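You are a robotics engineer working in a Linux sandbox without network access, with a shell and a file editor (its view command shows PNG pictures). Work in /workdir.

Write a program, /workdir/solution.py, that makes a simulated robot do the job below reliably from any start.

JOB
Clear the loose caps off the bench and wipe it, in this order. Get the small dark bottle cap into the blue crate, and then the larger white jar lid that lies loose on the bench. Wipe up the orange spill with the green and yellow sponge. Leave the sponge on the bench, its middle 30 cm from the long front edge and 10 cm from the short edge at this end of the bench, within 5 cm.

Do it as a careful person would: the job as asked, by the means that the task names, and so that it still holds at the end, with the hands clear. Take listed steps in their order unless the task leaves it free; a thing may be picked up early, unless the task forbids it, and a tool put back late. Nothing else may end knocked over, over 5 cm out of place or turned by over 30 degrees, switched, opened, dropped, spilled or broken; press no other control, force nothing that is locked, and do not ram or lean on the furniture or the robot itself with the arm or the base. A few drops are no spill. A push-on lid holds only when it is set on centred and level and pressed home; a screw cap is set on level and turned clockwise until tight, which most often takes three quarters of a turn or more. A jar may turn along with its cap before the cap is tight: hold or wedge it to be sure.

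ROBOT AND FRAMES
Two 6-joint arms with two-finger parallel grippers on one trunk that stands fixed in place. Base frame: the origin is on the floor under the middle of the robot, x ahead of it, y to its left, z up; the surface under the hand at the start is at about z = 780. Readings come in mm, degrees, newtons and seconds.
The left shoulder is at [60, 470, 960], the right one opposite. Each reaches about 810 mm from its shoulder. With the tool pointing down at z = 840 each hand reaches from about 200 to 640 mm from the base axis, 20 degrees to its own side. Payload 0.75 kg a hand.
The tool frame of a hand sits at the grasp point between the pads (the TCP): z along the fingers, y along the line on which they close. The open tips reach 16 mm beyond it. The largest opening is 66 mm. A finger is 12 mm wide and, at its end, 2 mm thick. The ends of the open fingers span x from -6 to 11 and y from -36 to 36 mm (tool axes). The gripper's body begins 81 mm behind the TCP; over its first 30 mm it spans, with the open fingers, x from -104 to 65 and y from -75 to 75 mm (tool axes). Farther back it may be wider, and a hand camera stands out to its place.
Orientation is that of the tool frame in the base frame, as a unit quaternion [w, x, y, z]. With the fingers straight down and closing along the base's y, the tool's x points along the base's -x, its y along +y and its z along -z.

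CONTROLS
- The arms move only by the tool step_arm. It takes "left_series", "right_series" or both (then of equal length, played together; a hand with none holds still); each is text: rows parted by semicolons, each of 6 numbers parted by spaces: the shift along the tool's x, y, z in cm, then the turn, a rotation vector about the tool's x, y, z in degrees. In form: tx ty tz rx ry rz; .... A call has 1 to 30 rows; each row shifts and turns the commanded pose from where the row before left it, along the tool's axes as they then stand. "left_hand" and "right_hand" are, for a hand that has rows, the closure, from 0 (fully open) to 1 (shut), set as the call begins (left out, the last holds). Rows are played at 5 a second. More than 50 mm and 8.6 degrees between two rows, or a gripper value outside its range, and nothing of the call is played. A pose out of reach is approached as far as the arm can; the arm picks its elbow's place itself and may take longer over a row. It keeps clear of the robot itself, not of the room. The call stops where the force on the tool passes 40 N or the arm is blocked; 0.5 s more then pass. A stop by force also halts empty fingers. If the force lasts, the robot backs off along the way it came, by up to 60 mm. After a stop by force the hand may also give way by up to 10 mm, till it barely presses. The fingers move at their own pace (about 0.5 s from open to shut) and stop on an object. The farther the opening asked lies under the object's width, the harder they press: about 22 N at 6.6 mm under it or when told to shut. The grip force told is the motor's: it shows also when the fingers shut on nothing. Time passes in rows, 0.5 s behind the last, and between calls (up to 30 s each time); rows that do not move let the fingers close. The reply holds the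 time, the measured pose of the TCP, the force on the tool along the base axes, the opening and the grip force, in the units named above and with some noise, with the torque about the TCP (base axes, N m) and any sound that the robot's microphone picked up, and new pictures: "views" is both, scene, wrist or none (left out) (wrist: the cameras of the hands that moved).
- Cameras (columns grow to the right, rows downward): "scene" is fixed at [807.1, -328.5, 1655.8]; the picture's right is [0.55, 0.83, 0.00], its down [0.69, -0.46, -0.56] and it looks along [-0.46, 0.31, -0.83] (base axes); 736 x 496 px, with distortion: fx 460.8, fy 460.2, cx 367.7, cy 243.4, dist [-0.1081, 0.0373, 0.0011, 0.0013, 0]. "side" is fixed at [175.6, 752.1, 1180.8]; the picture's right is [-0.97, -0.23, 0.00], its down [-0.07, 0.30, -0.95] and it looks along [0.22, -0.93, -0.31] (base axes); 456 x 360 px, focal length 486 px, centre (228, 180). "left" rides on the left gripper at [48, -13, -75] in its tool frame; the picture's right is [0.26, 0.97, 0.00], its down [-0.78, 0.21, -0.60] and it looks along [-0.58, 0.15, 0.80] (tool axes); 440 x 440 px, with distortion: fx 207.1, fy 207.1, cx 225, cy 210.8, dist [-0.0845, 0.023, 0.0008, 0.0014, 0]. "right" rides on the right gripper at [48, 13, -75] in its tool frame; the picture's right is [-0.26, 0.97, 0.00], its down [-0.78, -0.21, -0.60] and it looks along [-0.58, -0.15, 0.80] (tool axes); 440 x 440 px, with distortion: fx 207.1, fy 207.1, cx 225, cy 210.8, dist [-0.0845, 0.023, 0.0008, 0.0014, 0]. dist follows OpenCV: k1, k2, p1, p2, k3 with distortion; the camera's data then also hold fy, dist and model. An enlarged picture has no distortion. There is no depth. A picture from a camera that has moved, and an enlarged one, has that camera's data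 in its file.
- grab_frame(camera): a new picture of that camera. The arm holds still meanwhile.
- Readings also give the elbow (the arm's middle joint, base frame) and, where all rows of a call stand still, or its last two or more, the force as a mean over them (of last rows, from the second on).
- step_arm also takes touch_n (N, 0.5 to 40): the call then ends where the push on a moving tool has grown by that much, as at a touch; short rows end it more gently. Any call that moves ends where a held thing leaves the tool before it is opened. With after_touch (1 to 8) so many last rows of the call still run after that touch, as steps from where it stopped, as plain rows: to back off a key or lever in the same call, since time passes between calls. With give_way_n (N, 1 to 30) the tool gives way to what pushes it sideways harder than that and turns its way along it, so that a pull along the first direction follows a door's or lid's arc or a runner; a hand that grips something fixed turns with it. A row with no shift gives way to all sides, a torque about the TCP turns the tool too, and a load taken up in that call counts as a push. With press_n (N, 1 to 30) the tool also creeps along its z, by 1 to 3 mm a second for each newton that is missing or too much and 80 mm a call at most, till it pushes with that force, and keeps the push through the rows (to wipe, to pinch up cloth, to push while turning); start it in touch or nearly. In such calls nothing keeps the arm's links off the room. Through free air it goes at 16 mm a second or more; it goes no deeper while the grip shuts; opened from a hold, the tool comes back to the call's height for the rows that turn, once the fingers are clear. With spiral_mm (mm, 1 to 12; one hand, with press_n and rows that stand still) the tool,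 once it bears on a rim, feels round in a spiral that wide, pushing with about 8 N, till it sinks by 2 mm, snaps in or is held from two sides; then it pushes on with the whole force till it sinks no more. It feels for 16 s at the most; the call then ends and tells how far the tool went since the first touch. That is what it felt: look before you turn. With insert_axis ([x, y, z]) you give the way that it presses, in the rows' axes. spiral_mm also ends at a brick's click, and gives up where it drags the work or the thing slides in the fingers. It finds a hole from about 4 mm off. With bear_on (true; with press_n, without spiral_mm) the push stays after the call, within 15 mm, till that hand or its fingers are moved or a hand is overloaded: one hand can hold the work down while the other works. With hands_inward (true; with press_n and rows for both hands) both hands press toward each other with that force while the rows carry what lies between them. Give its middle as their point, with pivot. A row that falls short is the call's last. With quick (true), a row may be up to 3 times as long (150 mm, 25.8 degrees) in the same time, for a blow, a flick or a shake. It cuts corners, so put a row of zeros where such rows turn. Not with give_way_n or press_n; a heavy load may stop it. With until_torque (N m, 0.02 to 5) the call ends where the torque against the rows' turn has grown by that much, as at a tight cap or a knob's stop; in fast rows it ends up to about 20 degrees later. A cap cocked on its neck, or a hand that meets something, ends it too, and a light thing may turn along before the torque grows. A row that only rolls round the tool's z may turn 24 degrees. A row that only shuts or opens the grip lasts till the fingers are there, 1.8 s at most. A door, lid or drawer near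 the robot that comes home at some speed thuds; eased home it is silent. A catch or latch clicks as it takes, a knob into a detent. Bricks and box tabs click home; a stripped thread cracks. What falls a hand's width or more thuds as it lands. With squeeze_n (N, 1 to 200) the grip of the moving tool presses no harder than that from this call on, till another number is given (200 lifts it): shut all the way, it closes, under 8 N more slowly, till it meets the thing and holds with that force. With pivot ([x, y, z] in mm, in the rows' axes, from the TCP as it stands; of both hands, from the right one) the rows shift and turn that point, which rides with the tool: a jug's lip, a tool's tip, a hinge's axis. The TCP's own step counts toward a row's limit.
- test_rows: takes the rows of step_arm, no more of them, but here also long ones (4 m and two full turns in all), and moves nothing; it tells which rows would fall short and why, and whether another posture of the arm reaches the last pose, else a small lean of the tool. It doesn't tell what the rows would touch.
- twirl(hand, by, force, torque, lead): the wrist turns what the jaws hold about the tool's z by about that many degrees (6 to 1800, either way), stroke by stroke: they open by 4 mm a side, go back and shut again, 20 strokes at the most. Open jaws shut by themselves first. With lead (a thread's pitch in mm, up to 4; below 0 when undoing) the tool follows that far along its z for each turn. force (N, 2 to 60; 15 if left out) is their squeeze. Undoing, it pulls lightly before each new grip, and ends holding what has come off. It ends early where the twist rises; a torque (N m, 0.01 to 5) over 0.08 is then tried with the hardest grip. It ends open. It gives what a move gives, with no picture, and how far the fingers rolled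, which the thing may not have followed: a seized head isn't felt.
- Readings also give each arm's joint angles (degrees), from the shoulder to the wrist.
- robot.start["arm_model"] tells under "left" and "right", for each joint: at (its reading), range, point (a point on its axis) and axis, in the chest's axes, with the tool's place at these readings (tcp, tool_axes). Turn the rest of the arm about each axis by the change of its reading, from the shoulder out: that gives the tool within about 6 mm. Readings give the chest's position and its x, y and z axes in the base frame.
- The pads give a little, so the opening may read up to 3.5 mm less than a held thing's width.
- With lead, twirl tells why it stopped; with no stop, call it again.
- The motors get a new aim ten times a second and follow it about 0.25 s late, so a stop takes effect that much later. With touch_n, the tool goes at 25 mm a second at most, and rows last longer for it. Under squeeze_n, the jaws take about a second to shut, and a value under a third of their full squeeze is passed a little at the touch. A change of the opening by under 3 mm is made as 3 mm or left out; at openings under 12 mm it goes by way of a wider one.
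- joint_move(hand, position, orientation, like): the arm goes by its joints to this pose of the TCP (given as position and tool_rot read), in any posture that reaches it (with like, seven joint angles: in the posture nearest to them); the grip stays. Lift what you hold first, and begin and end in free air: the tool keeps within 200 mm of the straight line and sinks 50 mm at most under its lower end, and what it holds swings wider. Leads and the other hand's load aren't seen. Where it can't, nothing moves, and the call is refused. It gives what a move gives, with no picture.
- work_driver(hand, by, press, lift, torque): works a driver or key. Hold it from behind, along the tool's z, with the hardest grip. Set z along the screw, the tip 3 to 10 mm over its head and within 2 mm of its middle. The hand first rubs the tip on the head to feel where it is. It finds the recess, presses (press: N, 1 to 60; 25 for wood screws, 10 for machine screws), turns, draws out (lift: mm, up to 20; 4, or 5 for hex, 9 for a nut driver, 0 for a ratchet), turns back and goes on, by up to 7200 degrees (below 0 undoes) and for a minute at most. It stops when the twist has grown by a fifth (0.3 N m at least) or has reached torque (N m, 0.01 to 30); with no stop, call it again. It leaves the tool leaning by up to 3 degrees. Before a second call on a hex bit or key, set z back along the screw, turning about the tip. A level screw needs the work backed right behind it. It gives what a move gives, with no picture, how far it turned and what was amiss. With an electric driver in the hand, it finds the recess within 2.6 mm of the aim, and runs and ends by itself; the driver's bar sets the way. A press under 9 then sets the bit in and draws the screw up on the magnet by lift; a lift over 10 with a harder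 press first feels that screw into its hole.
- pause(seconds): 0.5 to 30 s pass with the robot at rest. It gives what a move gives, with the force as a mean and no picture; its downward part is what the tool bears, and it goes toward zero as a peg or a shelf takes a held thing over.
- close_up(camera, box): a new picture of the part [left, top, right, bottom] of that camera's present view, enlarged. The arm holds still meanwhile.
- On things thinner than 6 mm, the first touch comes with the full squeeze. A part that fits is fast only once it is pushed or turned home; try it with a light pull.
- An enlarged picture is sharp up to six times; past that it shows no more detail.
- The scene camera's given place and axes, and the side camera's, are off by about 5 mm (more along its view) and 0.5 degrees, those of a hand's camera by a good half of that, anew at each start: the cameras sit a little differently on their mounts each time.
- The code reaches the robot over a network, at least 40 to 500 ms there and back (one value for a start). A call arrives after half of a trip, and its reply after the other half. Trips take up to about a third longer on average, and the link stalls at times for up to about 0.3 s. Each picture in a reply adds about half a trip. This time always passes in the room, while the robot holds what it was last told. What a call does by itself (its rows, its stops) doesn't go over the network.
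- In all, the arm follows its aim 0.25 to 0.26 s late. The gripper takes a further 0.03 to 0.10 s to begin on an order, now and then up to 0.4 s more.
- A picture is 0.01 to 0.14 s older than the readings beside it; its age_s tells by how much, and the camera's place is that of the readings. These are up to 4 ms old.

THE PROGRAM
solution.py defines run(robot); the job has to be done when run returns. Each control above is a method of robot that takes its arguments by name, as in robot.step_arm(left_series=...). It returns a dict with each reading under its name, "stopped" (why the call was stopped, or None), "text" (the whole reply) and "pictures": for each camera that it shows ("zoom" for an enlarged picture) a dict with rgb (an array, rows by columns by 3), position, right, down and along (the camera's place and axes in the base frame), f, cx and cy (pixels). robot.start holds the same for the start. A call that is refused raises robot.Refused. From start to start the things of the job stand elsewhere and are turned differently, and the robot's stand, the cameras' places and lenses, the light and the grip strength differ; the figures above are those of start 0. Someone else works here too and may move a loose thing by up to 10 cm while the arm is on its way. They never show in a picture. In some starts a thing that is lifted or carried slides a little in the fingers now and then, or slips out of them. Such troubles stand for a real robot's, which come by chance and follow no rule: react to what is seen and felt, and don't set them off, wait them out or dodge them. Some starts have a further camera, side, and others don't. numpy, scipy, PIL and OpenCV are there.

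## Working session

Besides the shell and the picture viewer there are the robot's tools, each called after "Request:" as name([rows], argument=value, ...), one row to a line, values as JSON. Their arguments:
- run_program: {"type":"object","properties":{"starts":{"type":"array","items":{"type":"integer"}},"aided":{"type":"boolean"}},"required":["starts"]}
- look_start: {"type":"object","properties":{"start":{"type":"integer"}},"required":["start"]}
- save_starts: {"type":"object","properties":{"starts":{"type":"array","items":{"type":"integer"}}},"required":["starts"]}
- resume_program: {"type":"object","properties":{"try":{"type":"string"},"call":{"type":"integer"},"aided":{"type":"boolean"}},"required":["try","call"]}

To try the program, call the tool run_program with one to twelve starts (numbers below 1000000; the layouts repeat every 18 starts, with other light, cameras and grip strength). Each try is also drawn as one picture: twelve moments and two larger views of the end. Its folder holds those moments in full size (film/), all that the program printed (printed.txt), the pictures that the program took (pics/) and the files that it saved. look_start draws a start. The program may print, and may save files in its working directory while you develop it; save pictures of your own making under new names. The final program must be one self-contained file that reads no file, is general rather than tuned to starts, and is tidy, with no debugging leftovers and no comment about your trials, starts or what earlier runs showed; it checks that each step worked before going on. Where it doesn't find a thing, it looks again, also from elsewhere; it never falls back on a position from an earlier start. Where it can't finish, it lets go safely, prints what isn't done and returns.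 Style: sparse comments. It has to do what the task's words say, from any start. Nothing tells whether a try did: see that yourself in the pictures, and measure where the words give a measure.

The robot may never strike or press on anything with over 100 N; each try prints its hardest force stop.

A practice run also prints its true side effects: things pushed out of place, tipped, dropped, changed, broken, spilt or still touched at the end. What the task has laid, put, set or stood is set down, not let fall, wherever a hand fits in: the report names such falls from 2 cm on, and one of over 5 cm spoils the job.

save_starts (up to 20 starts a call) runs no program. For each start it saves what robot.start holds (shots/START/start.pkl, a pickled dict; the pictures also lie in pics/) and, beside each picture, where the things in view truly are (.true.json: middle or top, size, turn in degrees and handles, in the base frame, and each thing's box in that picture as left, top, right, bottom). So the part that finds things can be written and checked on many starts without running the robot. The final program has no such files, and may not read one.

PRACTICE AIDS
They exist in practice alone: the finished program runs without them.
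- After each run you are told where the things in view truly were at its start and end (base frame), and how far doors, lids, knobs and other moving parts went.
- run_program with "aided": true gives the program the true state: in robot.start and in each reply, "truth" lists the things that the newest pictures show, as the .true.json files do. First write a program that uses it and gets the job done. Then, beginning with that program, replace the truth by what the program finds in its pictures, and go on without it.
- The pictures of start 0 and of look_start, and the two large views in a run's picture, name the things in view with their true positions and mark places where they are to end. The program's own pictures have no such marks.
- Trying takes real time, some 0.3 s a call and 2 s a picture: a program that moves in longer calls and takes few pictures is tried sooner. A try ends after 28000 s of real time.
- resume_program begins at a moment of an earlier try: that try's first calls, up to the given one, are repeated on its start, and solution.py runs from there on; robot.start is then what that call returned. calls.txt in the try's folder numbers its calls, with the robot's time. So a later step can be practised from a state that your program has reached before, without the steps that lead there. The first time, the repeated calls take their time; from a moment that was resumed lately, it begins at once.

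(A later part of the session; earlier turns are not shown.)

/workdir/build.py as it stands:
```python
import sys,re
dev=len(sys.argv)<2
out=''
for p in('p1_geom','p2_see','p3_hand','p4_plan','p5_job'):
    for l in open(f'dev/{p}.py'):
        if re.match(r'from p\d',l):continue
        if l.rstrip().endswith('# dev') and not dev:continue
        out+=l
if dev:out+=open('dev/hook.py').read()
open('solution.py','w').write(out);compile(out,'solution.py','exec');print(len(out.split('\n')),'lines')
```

```bash
cd /workdir && ls && wc -l dev/p*.py dev/hook.py build.py && cat dev/p1_geom.py dev/p3_hand.py
```

```text
build.py
dev
fitcam.py
mont.py
pics
runs
shots
solution.py
start0
summ.py
  116 dev/p1_geom.py
  285 dev/p2_see.py
  253 dev/p3_hand.py
   89 dev/p4_plan.py
  292 dev/p5_job.py
   37 dev/hook.py
   10 build.py
 1082 total
"""Put the cap and the lid into the crate, wipe up the spill and lay the sponge in its place."""
import cv2
import numpy as np
from scipy import ndimage
from scipy.optimize import least_squares
from scipy.spatial.transform import Rotation

BENCH = 780.0
UP = np.array([0.0, 0.0, 1.0])
DOWN = np.diag([-1.0, 1.0, -1.0])

# The plan view of the bench: rows run along x, columns along y.
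CELL = 2.0
ORIGIN = np.array([170.0, -520.0])
GRID = ORIGIN + CELL * np.stack(np.meshgrid(np.arange(330), np.arange(490), indexing="ij"), -1)
AHEAD = (np.abs(GRID[..., 0] - 460) < 220) & (np.abs(GRID[..., 1]) < 260)


def norm(v):
    return np.linalg.norm(v, axis=-1)


def unit(v):
    return v / np.maximum(norm(v), 1e-9)[..., None]


def rot(vector):
    return Rotation.from_rotvec(vector, degrees=True).as_matrix()


def rotvec(matrix):
    return Rotation.from_matrix(matrix).as_rotvec(degrees=True)


def heading(degrees):
    a = np.radians(degrees)
    return np.stack([np.cos(a), np.sin(a)], -1)


def at(xy, z):
    xy = np.asarray(xy, float)[..., :2]
    return np.concatenate([xy, np.broadcast_to(z, xy.shape[:-1])[..., None]], -1)


class View:
    """A picture, in units of the bench's colour, with its camera."""

    def __init__(self, picture):
        self.eye = np.array(picture["position"], float)
        axes = np.array([picture[k] for k in ("right", "down", "along")], float).T
        self.axes = Rotation.from_matrix(axes).as_matrix()
        self.focal = np.array([picture["f"], picture.get("fy", picture["f"])], float)
        self.centre = np.array([picture["cx"], picture["cy"]], float) - 0.5
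        self.dist = np.array(picture.get("dist", np.zeros(5)), float)
        rgb = np.asarray(picture["rgb"], np.float32)
        self.image = rgb / bench_colour(sample(rgb, self.project(at(GRID, BENCH)))[AHEAD])

    def distort(self, q):
        k1, k2, p1, p2, k3 = self.dist[:5]
        x, y = q[..., 0], q[..., 1]
        r2 = x * x + y * y
        gain = 1 + r2 * (k1 + r2 * (k2 + r2 * k3))
        return np.stack([x * gain + 2 * p1 * x * y + p2 * (r2 + 2 * x * x),
                         y * gain + p1 * (r2 + 2 * y * y) + 2 * p2 * x * y], -1)

    def project(self, points):
        q = (points - self.eye) @ self.axes
        flat = np.clip(q[..., :2] / np.maximum(q[..., 2:], 1e-3), -3, 3)
        return self.distort(flat) * self.focal + self.centre

    def rays(self, pixels):
        goal = (np.asarray(pixels, float) - self.centre) / self.focal
        q = goal
        for _ in range(10):
            q = q + goal - self.distort(q)
        return unit(at(q, 1.0)) @ self.axes.T

    def on_plane(self, pixels, z):
        rays = self.rays(pixels)
        return self.eye + rays * (z - self.eye[2]) / rays[..., 2:]

    def cue(self, name):
        return cv2.GaussianBlur(cue(self.image, name), (5, 5), 0.8)

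    def plan(self, z):
        """The picture as seen from above, true for what lies at height z; NaN outside it."""
        return sample(self.image, self.project(at(GRID, z)))


def sample(image, pixels):
    pixels = pixels.astype(np.float32)
    return cv2.remap(image, pixels[..., 0], pixels[..., 1], cv2.INTER_LINEAR,
                     borderMode=cv2.BORDER_CONSTANT, borderValue=(np.nan,) * 4)


def bench_colour(pixels):
    plain = pixels[pixels.max(1) < 1.45 * pixels.min(1)]
    if len(plain) < 50:
        return np.float32(160)
    return np.median(plain[plain[:, 1] >= 0.65 * np.percentile(plain[:, 1], 90)], 0)


def cue(image, name):
    """How much each pixel of a balanced picture looks like the named thing."""
    r, g, b = np.moveaxis(image, -1, 0)
    if name == "crate":
        return b - r
    if name == "sponge":
        return 2.5 * (g - r)
    if name == "spill":
        return r - b
    if name == "cap":
        return 3 * (g - r) - g
    if name == "finger":
        return -g
    return (r + g + b) / 3
from p2_see import *  # dev


# A pose is x, y, z of the point PAD between the fingertips, the lean about x and y, and the yaw.
PAD = np.array([3.0, 0.0, 11.0])
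LONGEST_REACH = 584.0
# Per finger, the one nearer to the hand camera first: x of its edges at z = -30, 16, 16, -30.
FINGER_EDGES = [(-5.8, -1.9, 8.4, 25.0), (-11.3, -1.9, 8.4, 22.7)]


class Trouble(Exception):
    """A step went wrong."""


def attitude(poses):
    return rot(at(poses[..., 3:5], 0)) @ rot(poses[..., 5:] * UP) @ DOWN


def raised(pose, height):
    return pose + np.array([0, 0, height, 0, 0, 0])


def softened(misses):
    return np.sign(misses) * np.sqrt(np.log1p(misses ** 2))


def finger_corners(opening, side):
    levels = [(16, -3, 9, 3), (-45, -22, 30, 23), (-75, -14, 22, 24)]
    return np.array([[[x, side * (opening / 2 + y), z] for x in (back, front) for y in (0, thick)]
                     for z, back, front, thick in levels])


class Hand:
    """One arm. It keeps an estimate of how its true pose differs from its readings."""

    def __init__(self, robot, side):
        self.robot, self.side = robot, side
        self.sign = 1 if side == "left" else -1
        model = robot.start["arm_model"][side]
        joints = np.array(model["point"])
        self.shoulder = joints[1] + robot.start["chest position"]
        self.links = norm(np.diff([joints[1], joints[3], joints[5], model["tcp"]], axis=0))
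        # Shift (mm), turn about the base's axes and roll about the tool's (degrees).
        self.error = np.zeros(7)
        self.doubt = np.diag(np.square([11.0, 11, 5, 2.5, 2.5, 1, 3.5]))
        self.mounts = []
        self.trim = np.zeros(3)
        self.held = self.load = self.took = None
        self.read(robot.start)
        self.aim = self.tcp, self.axes
        self.last_look = self.pose

    def read(self, reply):
        self.tcp = np.array(reply[f"{self.side}_position"])
        self.axes = Rotation.from_quat(np.roll(reply[f"{self.side}_tool_rot"], -1)).as_matrix()
        self.opening = reply[f"{self.side}_opening"]
        self.force = np.array(reply[f"{self.side}_contact_force"])

    @staticmethod
    def corrected(tcp, axes, error):
        return tcp + error[..., :3], rot(error[..., 3:6]) @ axes @ rot(error[..., 6:] * UP)

    def as_pose(self, tcp, axes):
        tcp, axes = self.corrected(tcp, axes, self.error)
        lean = unit(np.cross(-UP, axes[:, 2])) * np.degrees(np.arccos(np.clip(-axes[2, 2], -1, 1)))
        yaw = self.unwound(rotvec(rot(-lean) @ axes @ DOWN)[2], tcp)
        return np.r_[tcp + axes @ PAD, lean[:2], yaw]

    def as_read(self, poses):
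        axes = attitude(poses)
        tcp = poses[..., :3] - axes @ PAD - self.error[:3]
        return tcp, rot(-self.error[3:6]) @ axes @ rot(-self.error[6] * UP)

    @property
    def pose(self):
        return self.as_pose(self.tcp, self.axes)

    @property
    def aimed(self):
        return self.as_pose(self.aim[0] - self.trim, self.aim[1])

    def unwound(self, yaw, place):
        """The same yaw, within half a turn of the wrist's middle."""
        x, y = np.moveaxis(place[..., :2] - self.shoulder[:2], -1, 0)
        middle = np.degrees(np.arctan2(y, x))
        return middle + (yaw - middle + 180) % 360 - 180

    def wrist(self, poses):
        tcp, axes = self.as_read(poses)
        return tcp - self.links[2] * axes[..., 2] - self.shoulder, axes

    def reaches(self, poses, spare=0.0):
        wrist, axes = self.wrist(poses)
        upper, fore, _ = self.links
        span, out = norm(wrist), unit(at(wrist, 0))
        rise = np.arcsin(wrist[..., 2] / span)
        rise = (rise + np.arccos(np.clip((upper ** 2 + span ** 2 - fore ** 2) / (2 * upper * span), -1, 1)))[..., None]
        forearm = unit(wrist - upper * (np.cos(rise) * out + np.sin(rise) * UP))
        hinge = unit(np.cross(forearm, axes[..., 2]))

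        def angle(a, b):
            return np.degrees(np.arccos(np.clip(np.sum(a * b, -1), -1, 1)))

        bend = angle(forearm, axes[..., 2])
        return ((span < LONGEST_REACH + 1 - spare) & (bend > 15 + spare) & (bend < 122 - spare)
                & (angle(hinge, axes[..., 1]) < 170 - 2 * spare))

    def leaned(self, poses):
        """The poses, leaning outward as far as it takes to reach them."""
        poses = np.array(poses, float)
        for _ in range(6):
            wrist, _ = self.wrist(poses)
            short = np.clip(norm(wrist) - LONGEST_REACH, 0, 30)[..., None]
            poses[..., 3:5] += np.cross(unit(at(wrist, 0)), UP)[..., :2] * np.degrees(short / self.links[2])
        return poses

    def trace(self, waypoints, step):
        """Poses a row apart from the present aim through the waypoints, easing in and out of each."""
        poses, start = [], self.aimed
        for end in waypoints:
            change = end - start
            rows = max(norm(change[:3]) / step, norm(change[3:5]) / 3 + abs(change[5]) / 6.5)
            t = np.linspace(0, 1, int(1.25 * rows) + 2)[1:, None]
            poses.extend(start + change * (t - 0.25 * np.sin(2 * np.pi * t) / (2 * np.pi)))
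            start = end
        return self.leaned(poses)

    def send(self, rows, closure=None, **options):
        options[f"{self.side}_series"] = ";".join(" ".join(f"{v:.4f}" for v in row) for row in rows)
        if closure is not None:
            options[f"{self.side}_hand"] = closure
        reply = self.robot.step_arm(**options)
        self.read(reply)
        tcp, axes = self.aim
        for row in rows:
            tcp, axes = tcp + axes @ row[:3] * 10, axes @ rot(row[3:])
        self.aim = tcp, axes
        fault = reply["stopped"] or ("out of reach" in reply["text"] and "a pose was out of reach")
        if not fault and (norm(tcp - self.tcp) > 35 or norm(rotvec(axes.T @ self.axes)) > 7):
            fault = "the hand is held back"
        if fault:
            self.aim, self.trim = (self.tcp, self.axes), np.zeros(3)
        return reply, fault

    def move(self, *waypoints, step=25.0):
        if not self.reaches(poses := self.trace(waypoints, step))[-1]:
            raise Trouble(f"the {self.side} hand can't reach there")
        rows, (tcp, axes) = [], self.aim
        for next_tcp, next_axes in zip(*self.as_read(poses)):
            shift, turn = next_tcp + self.trim - tcp, rotvec(axes.T @ next_axes)
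            parts = int(max(norm(shift) / 45, norm(turn) / 8)) + 1
            rows += [np.r_[shift @ axes @ rot(turn * k / parts) / 10, turn] / parts for k in range(parts)]
            tcp, axes = tcp + shift, next_axes
        for first in range(0, len(rows), 30):
            _, fault = self.send(rows[first:first + 30])
            if fault:
                raise Trouble(fault)

    def ease(self, pose, step=6.0):
        """A short move that also makes up for what the last one fell short by."""
        self.trim = np.clip(self.trim + self.aimed[:3] - self.pose[:3], -10, 10)
        self.move(pose, step=step)

    def grip(self, closure, force=200):
        for _ in range(3):
            if not self.send(np.zeros((7, 6)), closure, squeeze_n=force)[1]:
                break

    def hold(self, thing, seen):
        self.held, self.took = thing.name, self.pose
        rim = seen.shape[0][::3] @ seen.axes + seen.xy
        self.load = (at(rim, thing.foot) - self.took[:3]) @ attitude(self.took) + PAD

    def release(self):
        self.grip(0 if self.held == "sponge" else max(0, 1 - (self.opening + 14) / 66))
        self.held = self.load = None

    def look(self, things, reply=None):
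        """The hand camera's view, placed by the things that it shows."""
        reply = reply or self.send(np.zeros((1, 6)), views="wrist")[0]
        view = View(reply["pictures"][self.side])
        view.eye, view.axes = (view.eye - self.tcp) @ self.axes, self.axes.T @ view.axes
        if self.opening > 62:
            self.measure_mount(view)
        if self.mounts:
            view.eye = view.eye + np.median(self.mounts, 0)
        self.blank_fingers(view)
        self.register(view, things)
        return view

    def measure_mount(self, view):
        """Find from the fingers' outlines how the camera sits on the hand."""
        points, tangents = [], []
        for edges, side in zip(FINGER_EDGES, (-self.sign, self.sign)):
            corners = np.c_[edges, np.full(4, side * self.opening / 2), [-30, 16, 16, -30]]
            for a, b, part in zip(corners, corners[1:], [(0.25, 0.93, 10), (0.3, 0.7, 3), (0.07, 0.75, 10)]):
                points += [a + t * (b - a) for t in np.linspace(*part)]
                tangents += [side * unit(b - a)] * part[2]
        points, shift = np.array(points), np.zeros(3)
        for reach in (10, 5, 3):
            pixels, normals, found = find_edges(view, "finger", points - shift, np.array(tangents), reach)
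            fit = least_squares(lambda x: np.r_[np.sum((view.project(points - x) - pixels) * normals, 1)[found], x / 8],
                                shift, loss="cauchy")
            shift = fit.x
        if np.sum(np.abs(fit.fun[:-3]) < 0.8) > 0.7 * len(points):
            self.mounts.append(shift)

    def blank_fingers(self, view):
        hidden = np.zeros(view.image.shape[:2], np.uint8)
        for side in (-1, 1):
            tip, knuckle, root = finger_corners(self.opening, side)
            for a, b in ((tip, knuckle), (knuckle, root)):
                pixels = view.project(np.linspace(a, b, 6).reshape(-1, 3))
                cv2.fillConvexPoly(hidden, cv2.convexHull(pixels.round().astype(np.int32)), 1)
        view.image[hidden > 0] = np.nan

    def register(self, view, things):
        """Update the pose error so that the things' outlines fit the view, and put the view there."""
        change, self.last_look = np.abs(self.pose - self.last_look), self.pose
        far = min(1.0, norm(change[:3]) / 200 + norm(change[3:5]) / 20 + change[5] / 120)
        self.doubt = self.doubt + np.diag(np.square(np.array([3, 3, 2.5, 0.9, 0.9, 0.3, 0.8]) * (0.25 + far)))
        spread, prior = np.linalg.cholesky(self.doubt), self.error
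        x = np.zeros(7)

        def in_tool(points, x):
            tcp, axes = self.corrected(self.tcp, self.axes, prior + x @ spread.T)
            return (points - tcp[..., None, :]) @ axes

        eye = self.tcp + prior[:3] + self.axes @ view.eye
        outlines = [(thing.name, *thing.outline(eye)) for thing in things]
        guesses = np.random.default_rng(0).normal(size=(1200, 7))
        for width, gap in ((1.2, 10), (0.4, 4)) if outlines else ():
            tries = x + width * guesses
            score = -0.1 * np.sum(tries ** 2, 1)
            for name, points, tangents in outlines:
                inside, outside = (sample(view.cue(name), view.project(in_tool((points + d * np.cross(UP, tangents))[::2], tries)))
                                   for d in (-gap, gap))
                score += np.clip(np.nan_to_num(inside - outside), -0.3, 0.3).sum(1)
            x = tries[np.argmax(score)]
        for reach in (7, 4) if outlines else ():
            seen = []
            for name, points, tangents in outlines:
                local = in_tool(points, x)
                pixels, normals, found = find_edges(view, name, local, in_tool(points + tangents, x) - local, reach)
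                slack = np.hypot(0.7, 0.6 * view.focal[0] / norm(local - view.eye))
                seen.append((points[found], pixels[found], (normals / slack[:, None])[found]))
            points, pixels, normals = map(np.vstack, zip(*seen))
            fit = least_squares(lambda x: np.r_[0.5 * softened(np.sum((view.project(in_tool(points, x)) - pixels) * normals, 1)), x], x)
            x = fit.x
            self.doubt = spread @ np.linalg.inv(fit.jac.T @ fit.jac) @ spread.T
        self.error = prior + spread @ x
        tcp, axes = self.corrected(self.tcp, self.axes, self.error)
        view.eye, view.axes = tcp + axes @ view.eye, axes @ view.axes
```

```bash
cd /workdir && cat dev/p4_plan.py dev/p5_job.py dev/hook.py build.py
```

```text
from p3_hand import *  # dev


CRATE_FLOOR = BENCH + 4
CRATE_WALL = 12.0
GRIP_HEIGHT = {"cap": 8.0, "lid": 8.0, "sponge": 14.0}


def box_points(low, high, spacing=12):
    """Points on the lower face and the upright edges of a box in the tool's axes."""
    steps = [np.linspace(a, b, int((b - a) / spacing) + 2) for a, b in zip(low, high)]
    points = np.stack(np.meshgrid(*steps), -1).reshape(-1, 3)
    return points[np.sum((points == low) | (points == high), 1) >= 2]


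GRIPPER = np.vstack([box_points((-18, -75, -100), (26, 75, -74)),
                     box_points((-110, -22, -140), (-30, 22, -97)),
                     box_points((42, -22, -95), (68, 22, -68)),
                     box_points((-30, -30, -230), (30, 30, -100), 25)])


def body_points(poses, opening, load=None):
    """Where the gripper and its load are at each pose."""
    parts = [GRIPPER] + ([] if load is None else [load])
    for side in (-1, 1):
        tip, knuckle, _ = finger_corners(opening, side)
        parts.append(np.linspace(tip, knuckle, 5).reshape(-1, 3))
    return poses[:, None, :3] + (np.vstack(parts) - PAD) @ attitude(poses).transpose(0, 2, 1)


def block_distance(beside, above):
    return np.hypot(np.maximum(beside, 0), np.maximum(above, 0)) + np.minimum(np.maximum(beside, above), 0)


def rectangle_distance(local, size):
    return block_distance(*np.moveaxis(np.abs(local) - np.asarray(size) / 2, -1, 0))


def footprint_distance(thing, xy):
    local = (xy[..., :2] - thing.xy) @ thing.axes.T
    return rectangle_distance(local, SIZE[thing.name]) if thing.name in SIZE else norm(local) - RADIUS[thing.name]


def clearance(points, things):
    """The least distance of each set of points from the things."""
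    least = np.full(points.shape[:-1], 99.0)
    for thing in things:
        beside, height = footprint_distance(thing, points), points[..., 2] - thing.foot
        if thing.name == "crate":
            beside = np.abs(beside + CRATE_WALL / 2) - CRATE_WALL / 2
            local = (points[..., :2] - thing.xy) @ thing.axes.T
            bags = block_distance(rectangle_distance(local - (82, 12), (128, 228)), height - 135)
            slope = 0.67 * height - 0.74 * (local[..., 1] + 110)
            least = np.minimum(least, np.maximum(bags, slope))
        elif thing.name == "bottle":
            beside = beside + np.clip(height - 185, 0, 40) * 0.3
        margin = {"bottle": 8, "glass": 8, "cap": -6, "lid": -6}.get(thing.name, 0)
        least = np.minimum(least, block_distance(beside, height - HEIGHT[thing.name]) - margin)
    return least.min(-1)


def stances(hand, places, yaws, pitches):
    """Poses at each place, with each yaw, and pitched about the line on which the fingers close."""
    place, yaw, pitch = (v.ravel() for v in np.meshgrid(np.arange(len(places)), yaws, pitches))
    place = np.asarray(places)[place]
    return np.c_[place, pitch[:, None] * heading(yaw + 90), hand.unwound(yaw, place)]


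def pitch_of(poses):
    return np.sum(poses[..., 3:5] * heading(poses[..., 5] + 90), -1)


def choose(hand, poses, things, opening, load=None, pitch=0.0, cost=0.0):
    """The pose with ample room that is nearest to that pitch, and the room that it has."""
    cost = cost + 0.2 * np.abs(pitch_of(poses) - pitch) + 0.01 * np.abs(poses[:, 5] - hand.pose[5])
    usable = hand.reaches(poses, 3) & hand.reaches(hand.leaned(raised(poses, 170)))
    if not usable.any():
        return None, -np.inf
    poses, cost = poses[usable], cost[usable]
    room = np.concatenate([clearance(body_points(poses[k:k + 500], opening, load), things)
                           for k in range(0, len(poses), 500)])
    best = np.argmax(np.minimum(room, 14) + 0.4 * np.minimum(room, 26) - cost)
    return poses[best], room[best]


def plan_grasp(hand, thing, things):
    place = at(thing.xy, thing.foot + GRIP_HEIGHT[thing.name])
    yaws = thing.yaw + np.array([0, 180]) if thing.name == "sponge" else np.arange(0, 360, 10)
    return choose(hand, stances(hand, [place], yaws, np.arange(-40, 41, 4)), things, 66)
from p4_plan import *  # dev


ENOUGH_ROOM = 11.0
LEAST_ROOM = 2.0
SQUEEZE = {"cap": 12, "lid": 12, "sponge": 12}
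SPONGE_PLACE = np.array([300.0, -100.0])


class Job:
    def __init__(self, robot):
        self.robot = robot
        self.left, self.right = Hand(robot, "left"), Hand(robot, "right")
        self.things = {}
        self.corner = None
        self.wet = np.zeros(GRID.shape[:2], bool)

    # Seeing

    def obstacles(self, but=None):
        return [thing for name, thing in self.things.items() if name not in (but, "spill")]

    def landmarks(self):
        return [thing for name, thing in self.things.items() if name in SKIRT and thing.foot == BENCH]

    def inset(self, xy):
        """How far a point lies inside the bench's edges."""
        if not self.corner:
            return np.full(xy.shape[:-1], 99.0)
        return np.min((xy[..., :2] - self.corner.xy) @ self.corner.axes.T * (1, -1), -1)

    def scene(self):
        return View(self.robot.grab_frame(camera="scene")["pictures"]["scene"])

    def search_area(self, name):
        area = (self.inset(GRID) > (-60 if name == "sponge" else 0)) & (np.abs(GRID[..., 1]) < 420)
        area &= GRID[..., 0] < (800 if name in ("bottle", "glass") else 700)
        for other in self.obstacles(name):
            if other.name not in ("cap", "lid"):
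                area &= footprint_distance(other, GRID) > RADIUS.get(name, 10) - 10
        return area

    def survey(self, views, names=("crate", "sponge", "bottle", "glass", "cap", "lid")):
        """Look for the named things, and note those that are new or have moved. Returns their names."""
        moved = []
        for name in names:
            known, area = self.things.get(name), self.search_area(name)
            if name in (self.left.held, self.right.held) or (known and known.foot != BENCH):
                continue
            if name in ("bottle", "glass"):
                finds = [find_upright(views, name, area, known)]
            elif name == "crate":
                finds = [find_crate(view) for view in views]
            else:
                finds = [find_small(view, name, area) for view in views]
            finds = [thing for thing in finds if thing]
            if finds and not (known and any(same_place(known, thing) for thing in finds)):
                self.things[name] = max(finds, key=lambda thing: thing.score)
                moved.append(name)
                log("survey", name, [(t.xy, round(t.yaw), round(t.score, 2)) for t in finds], "was", known and known.xy)  # dev
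        return moved

    def find_spill(self, views):
        area = self.search_area("spill")
        patches = [blob for view in views for blob in blobs(wet_cells(view, area), 300)[:1]]
        if patches:
            self.wet = max(patches, key=np.sum)
            self.things["spill"] = spill_outline(self.wet)

    def get_bearings(self):
        views = [View(self.robot.start["pictures"]["scene"])]
        self.survey(views, ("crate", "sponge", "cap", "lid"))
        self.find_spill(views)
        views += [hand.look(self.landmarks(), self.robot.start) for hand in (self.left, self.right)]
        lookouts = self.lookouts()
        while views[-1]:
            if "spill" not in self.things:
                self.find_spill(views)
            small = [self.things[name].xy for name in ("cap", "lid", "spill", "sponge") if name in self.things]
            self.corner = find_corner(views, np.mean(small, 0)) if small else None
            self.survey(views)
            if self.corner and len(self.things) == len(HEIGHT):
                break
            views.append(next(lookouts, None))
        log("corner", self.corner and (self.corner.xy, self.corner.yaw))  # dev

    def lookouts(self):
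        """Views of the bench from one place after another."""
        for hand, x, y in [(self.right, 400, -60), (self.left, 440, 120), (self.left, 520, 60),
                           (self.right, 500, -120), (self.right, 420, -330)]:
            self.park(self.other(hand))
            self.travel(hand, np.array([x, y, BENCH + 270, 0, 0, 0.0]))
            yield hand.look(self.landmarks())

    # Moving

    def other(self, hand):
        return self.right if hand is self.left else self.left

    def travel(self, hand, goal):
        """Go up, across and down, no higher than it takes to keep clear of everything."""
        start, best = hand.aimed, (-np.inf, None)
        for height in (0, 50, 110, 160, 200, 270):
            top = max(start[2], goal[2], BENCH + height)
            way = [raised(start, top - start[2]), raised(goal, top - goal[2]), goal]
            poses = hand.trace(way, 12)
            room = clearance(body_points(poses, hand.opening, hand.load), self.obstacles())
            margin = room.min() - min(18, room[0] - 3, room[-1] - 3) - 500 * np.mean(~hand.reaches(poses, -2))
            if margin > best[0]:
                best = margin, way
            if margin >= 0:
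                break
        log("travel", hand.side, goal, "via", best[1][0][2], "margin", best[0])  # dev
        hand.move(*best[1], step=18 if hand.held else 28)

    def park(self, hand):
        rest = np.array([250, hand.sign * 390, BENCH + 280, 0, 0, 0.0])
        if norm(hand.pose[:3] - rest[:3]) > 40:
            self.travel(hand, rest)

    def sight(self, hand, name):
        """The thing as the hand's camera shows it now."""
        view = hand.look(self.landmarks())
        known = self.things[name]
        seen = refine(view, known) if name == "sponge" else find_disc(view, name, norm(GRID - known.xy) < 25)
        log("sight", name, seen and (seen.xy - known.xy, round(seen.yaw - known.yaw, 1), round(seen.score, 2)), "pad", hand.pose, "err", hand.error, len(hand.mounts))  # dev
        snap(view, [seen] + self.landmarks(), hand)  # dev
        if not seen or seen.score < 0.4 or not same_place(known, seen):
            self.relocate(name, [view])
            raise Trouble(f"the {name} is not where it was")
        return seen

    def relocate(self, name, views):
        """Search for a thing that is no longer where it was."""
        self.things.pop(name, None)
        self.survey([self.scene()] + views)
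        lookouts = self.lookouts()
        while name not in self.things and (view := next(lookouts, None)):
            self.survey([view], [name])

    def pick(self, hand, name, grasp):
        self.park(self.other(hand))
        self.travel(hand, raised(grasp, 170))
        if hand.opening < 64:
            hand.grip(0)
        if self.survey([self.scene(), hand.look(self.landmarks())]):
            raise Trouble("something has been moved")
        above = HEIGHT[name] - GRIP_HEIGHT[name] + 5
        hand.move(raised(grasp, above + 50), step=18)
        for gap in (16, 7, 4, 3, 3, 3, 3):
            seen = self.sight(hand, name)
            turn = (seen.yaw - grasp[5] + 90) % 180 - 90 if name == "sponge" else 0
            grasp = np.r_[seen.xy, grasp[2:5], grasp[5] + turn]
            miss = (hand.pose[:2] - seen.xy) @ heading(grasp[5] + np.array([0, 90])).T
            log("   miss", miss, hand.pose[2] - grasp[2] - above)  # dev
            if gap < 7 and np.all(np.abs(miss) < ((5, 0.7) if name == "sponge" else (2.5, 2))):
                break
            hand.ease(raised(grasp, above + gap))
        hand.ease(raised(grasp, above / 2), step=3)
        hand.ease(grasp, step=3)
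        snap(hand.look([]), [seen], hand)  # dev
        hand.grip(1, SQUEEZE[name])
        log("   gripped", hand.opening, hand.pose, hand.pose - grasp, hand.force)  # dev
        hand.hold(self.things.pop(name), seen)
        hand.move(raised(grasp, 22), step=6)
        snap(hand.look([]), [], hand)  # dev
        self.check_hold(hand)

    @staticmethod
    def check_hold(hand):
        low, high = (12, 60) if hand.held == "sponge" else 2 * RADIUS[hand.held] + np.array([-9, 4])
        if not low < hand.opening < high:
            raise Trouble(f"the {hand.held} is not in the fingers")

    def put(self, hand, pose, foot):
        """Lower what the hand holds onto the level foot, let go of it and draw back."""
        hand.move(raised(pose, 25), step=14)
        hand.ease(raised(pose, 8))
        hand.ease(raised(pose, -1.5), step=3)
        self.check_hold(hand)
        log("   put", hand.pose - pose, hand.force)  # dev
        name = hand.held
        thing = Thing(name, hand.pose[:2], hand.pose[5])
        thing.foot = foot
        hand.release()
        self.things[name] = thing
        hand.move(raised(pose, 30), step=6)
        hand.move(raised(pose, 90), step=14)
        snap(hand.look([]), [thing], hand)  # dev

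    # The steps

    def stow(self, name):
        """Get the cap or the lid into the crate, by way of the left hand if the right can't get at it."""
        thing, others = self.things[name], self.obstacles(name)
        grasp, room = plan_grasp(self.right, thing, others)
        log("grasp right", grasp, room)  # dev
        if room < ENOUGH_ROOM:
            other_grasp, other_room = plan_grasp(self.left, thing, others)
            log("grasp left", other_grasp, other_room)  # dev
            if other_room > max(room + 3, LEAST_ROOM):
                self.pass_over(name, other_grasp)
                grasp, room = plan_grasp(self.right, self.things[name], others)
        if room < LEAST_ROOM:
            raise Trouble(f"no hand can get at the {name}")
        hand = self.right
        self.pick(hand, name, grasp)
        crate = self.things["crate"]
        spots = np.array([(s, t) for s in range(-108, 30, 12) for t in range(-60, 61, 15)])
        poses = stances(hand, at(spots @ crate.axes + crate.xy, hand.took[2] + CRATE_FLOOR - BENCH),
                        np.arange(0, 360, 22.5) + crate.yaw, np.unique(np.round([0, pitch_of(hand.took)])))
        local = (poses[:, :2] - crate.xy) @ crate.axes.T
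        pose, room = choose(hand, poses, self.obstacles(), hand.opening + 14, hand.load, pitch_of(hand.took),
                            0.12 * local[:, 0] if name == "cap" else 0.0)
        log("place", pose, room, (pose[:2] - crate.xy) @ crate.axes.T)  # dev
        self.travel(hand, raised(pose, 150))
        snap(hand.look(self.landmarks()), self.landmarks(), hand)
        self.put(hand, pose, CRATE_FLOOR)

    def pass_over(self, name, grasp):
        """Have the left hand set the thing down where the right hand has room to take it."""
        thing, others = self.things[name], self.obstacles(name)
        dry = ndimage.distance_transform_edt(~self.wet) * CELL if self.wet.any() else 99
        free = (dry > RADIUS[name] + 14) & (self.inset(GRID) > RADIUS[name] + 12)
        free &= norm(GRID - self.right.shoulder[:2]) < LONGEST_REACH + 60
        for other in others:
            free &= footprint_distance(other, GRID) > RADIUS[name] + 15
        spots = GRID[::7, ::7][free[::7, ::7]]
        best = (-np.inf, None)
        for spot in spots[np.argsort(norm(spots - thing.xy))[:80]]:
            regrasp, room = plan_grasp(self.right, Thing(name, spot), others)
            if room > LEAST_ROOM:
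                poses = stances(self.left, [at(spot, grasp[2])], np.arange(0, 360, 10), pitch_of(grasp) * np.array([1, 0.5]))
                pose, own_room = choose(self.left, poses, others, 66, pitch=pitch_of(grasp))
                merit = min(room, own_room + 6, 22) - 0.1 * abs(pitch_of(regrasp)) - 0.01 * norm(spot - thing.xy)
                if merit > best[0]:
                    best = merit, pose
        log("pass", best)  # dev
        if best[1] is None:
            raise Trouble(f"there is no place to pass the {name} over")
        self.pick(self.left, name, grasp)
        pose = raised(best[1], self.left.took[2] - grasp[2])
        self.travel(self.left, raised(pose, 25))
        self.put(self.left, pose, BENCH)

    def wipe(self):
        hand = self.left
        grasp, room = plan_grasp(hand, self.things["sponge"], self.obstacles("sponge"))
        log("grasp sponge", grasp, room)  # dev
        self.pick(hand, "sponge", grasp)
        wet, best = GRID[self.wet], (-np.inf, None)
        for yaw in range(0, 360, 15):
            axes = heading(yaw + np.array([0, 90]))
            low, high = (wet @ axes.T).min(0), (wet @ axes.T).max(0)
            middle, half = (low + high) / 2, (high - low) / 2
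            span = max(half[1] - 12, 6)
            lanes = np.linspace(-span, span, int(span / 16) + 2)
            ends = np.array([-1, 1]) * (half[0] + 10)
            corners = np.array([(end * (-1) ** k, lane) for k, lane in enumerate(lanes) for end in ends])
            level = stances(hand, at((corners + middle) @ axes, hand.took[2]), [yaw], [pitch_of(hand.took)])
            poses = hand.leaned(level)
            if hand.reaches(poses).all() and np.ptp(poses[:, 5]) < 1:
                room = clearance(body_points(poses, hand.opening, hand.load), self.obstacles()).min()
                merit = min(room, 22) - 0.5 * norm(poses[:, 3:5] - level[:, 3:5]).max() - 0.02 * abs(poses[0, 5] - hand.pose[5])
                if merit > best[0]:
                    best = merit, level
        log("wipe", best)  # dev
        strokes = best[1]
        self.travel(hand, raised(strokes[0], 25))
        self.things.pop("spill", None)
        hand.ease(raised(strokes[0], 5))
        strokes = raised(strokes, -7)
        for pose in [*strokes, *strokes[-2::-1]]:
            hand.move(pose, step=10)
            log("   stroke", hand.pose - pose, hand.force, hand.opening)  # dev
        snap(hand.look([]), [], hand)  # dev
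        hand.move(raised(pose, 32), step=6)
        goal = self.corner.xy + SPONGE_PLACE @ self.corner.axes
        poses = stances(hand, [at(goal, hand.took[2])], np.arange(0, 360, 10), pitch_of(hand.took) + np.arange(-21, 22, 3))
        pose, room = choose(hand, poses, self.obstacles(), 66, hand.load, pitch_of(hand.took))
        log("leave", pose, room)  # dev
        self.travel(hand, raised(pose, 25))
        self.put(hand, pose, BENCH)
        self.park(hand)


def run(robot):
    job = Job(robot)
    job.get_bearings()
    job.stow("cap")
    job.stow("lid")
    job.wipe()


import pickle, traceback, time
np.set_printoptions(precision=1, suppress=True, linewidth=220, legacy='1.25')
_L = {'t': 0, 'n': 0, 'k': 0, 'f': None, 'truth': {}}
def log(*a):
    print(f"[{_L['n']} {_L['t']}]", *[round(float(x), 1) if isinstance(x, float) else x for x in a], file=_L['f'], flush=True)
def snap(view, things, hand=None):
    im = np.clip(np.nan_to_num(view.image) * 170, 0, 255).astype(np.uint8).copy()
    for k, t in enumerate(things):
        if t:
            for u in view.project(t.outline(view.eye)[0]): cv2.circle(im, tuple(int(round(c)) for c in u), 0 if k else 1, (255, 0, 0), -1)
    cv2.putText(im, str(_L['n']), (4, 20), 0, 0.7, (255, 255, 0), 2)
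    _L['k'] += 1
    cv2.imwrite(f"snap{_L['k']:03d}_{_L['n']}.png", im[..., ::-1])
class _Spy:
    def __init__(s, r): s.r = r; s.start = r.start; s.Refused = r.Refused; s.calls = [('start', {}, r.start)]
    def __getattr__(s, name):
        def f(**k):
            r = getattr(s.r, name)(**k); s.calls.append((name, k, r)); _L['n'] += 1; _L['t'] = r.get('t', _L['t'])
            x = [l for l in r['text'].split('\n') if not l.startswith(('t:', 'left_', 'right_', 'chest', 'left joints', 'right joints', 'taken')) and 'times;' not in l]
            if x: log('   TEXT', x)
            for t in r.get('truth', []):
                n = t['name'] + str(t.get('size', [''])[0])
                if t['name'] in ('lid', 'sponge', 'sample crate', 'drink bottle', 'drinking glass'):
                    c = np.array(t['centre'])
                    if n not in _L['truth'] or norm(c - _L['truth'][n]) > 1.5:
                        log('      true', n, c, t.get('tilt', '')); _L['truth'][n] = c
            return r
        return f
_run = run
def run(robot):
    _L.update(t=0, n=0, k=0, f=open('out.txt', 'w'), truth={}); spy = _Spy(robot); t0 = time.time()
    try: _run(spy)
    except Exception: log(traceback.format_exc()); print('CRASH', traceback.format_exc()[-300:])
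    finally:
        log('real', time.time() - t0); pickle.dump(spy.calls, open('log.pkl', 'wb'))
import sys,re
dev=len(sys.argv)<2
out=''
for p in('p1_geom','p2_see','p3_hand','p4_plan','p5_job'):
    for l in open(f'dev/{p}.py'):
        if re.match(r'from p\d',l):continue
        if l.rstrip().endswith('# dev') and not dev:continue
        out+=l
if dev:out+=open('dev/hook.py').read()
open('solution.py','w').write(out);compile(out,'solution.py','exec');print(len(out.split('\n')),'lines')
```

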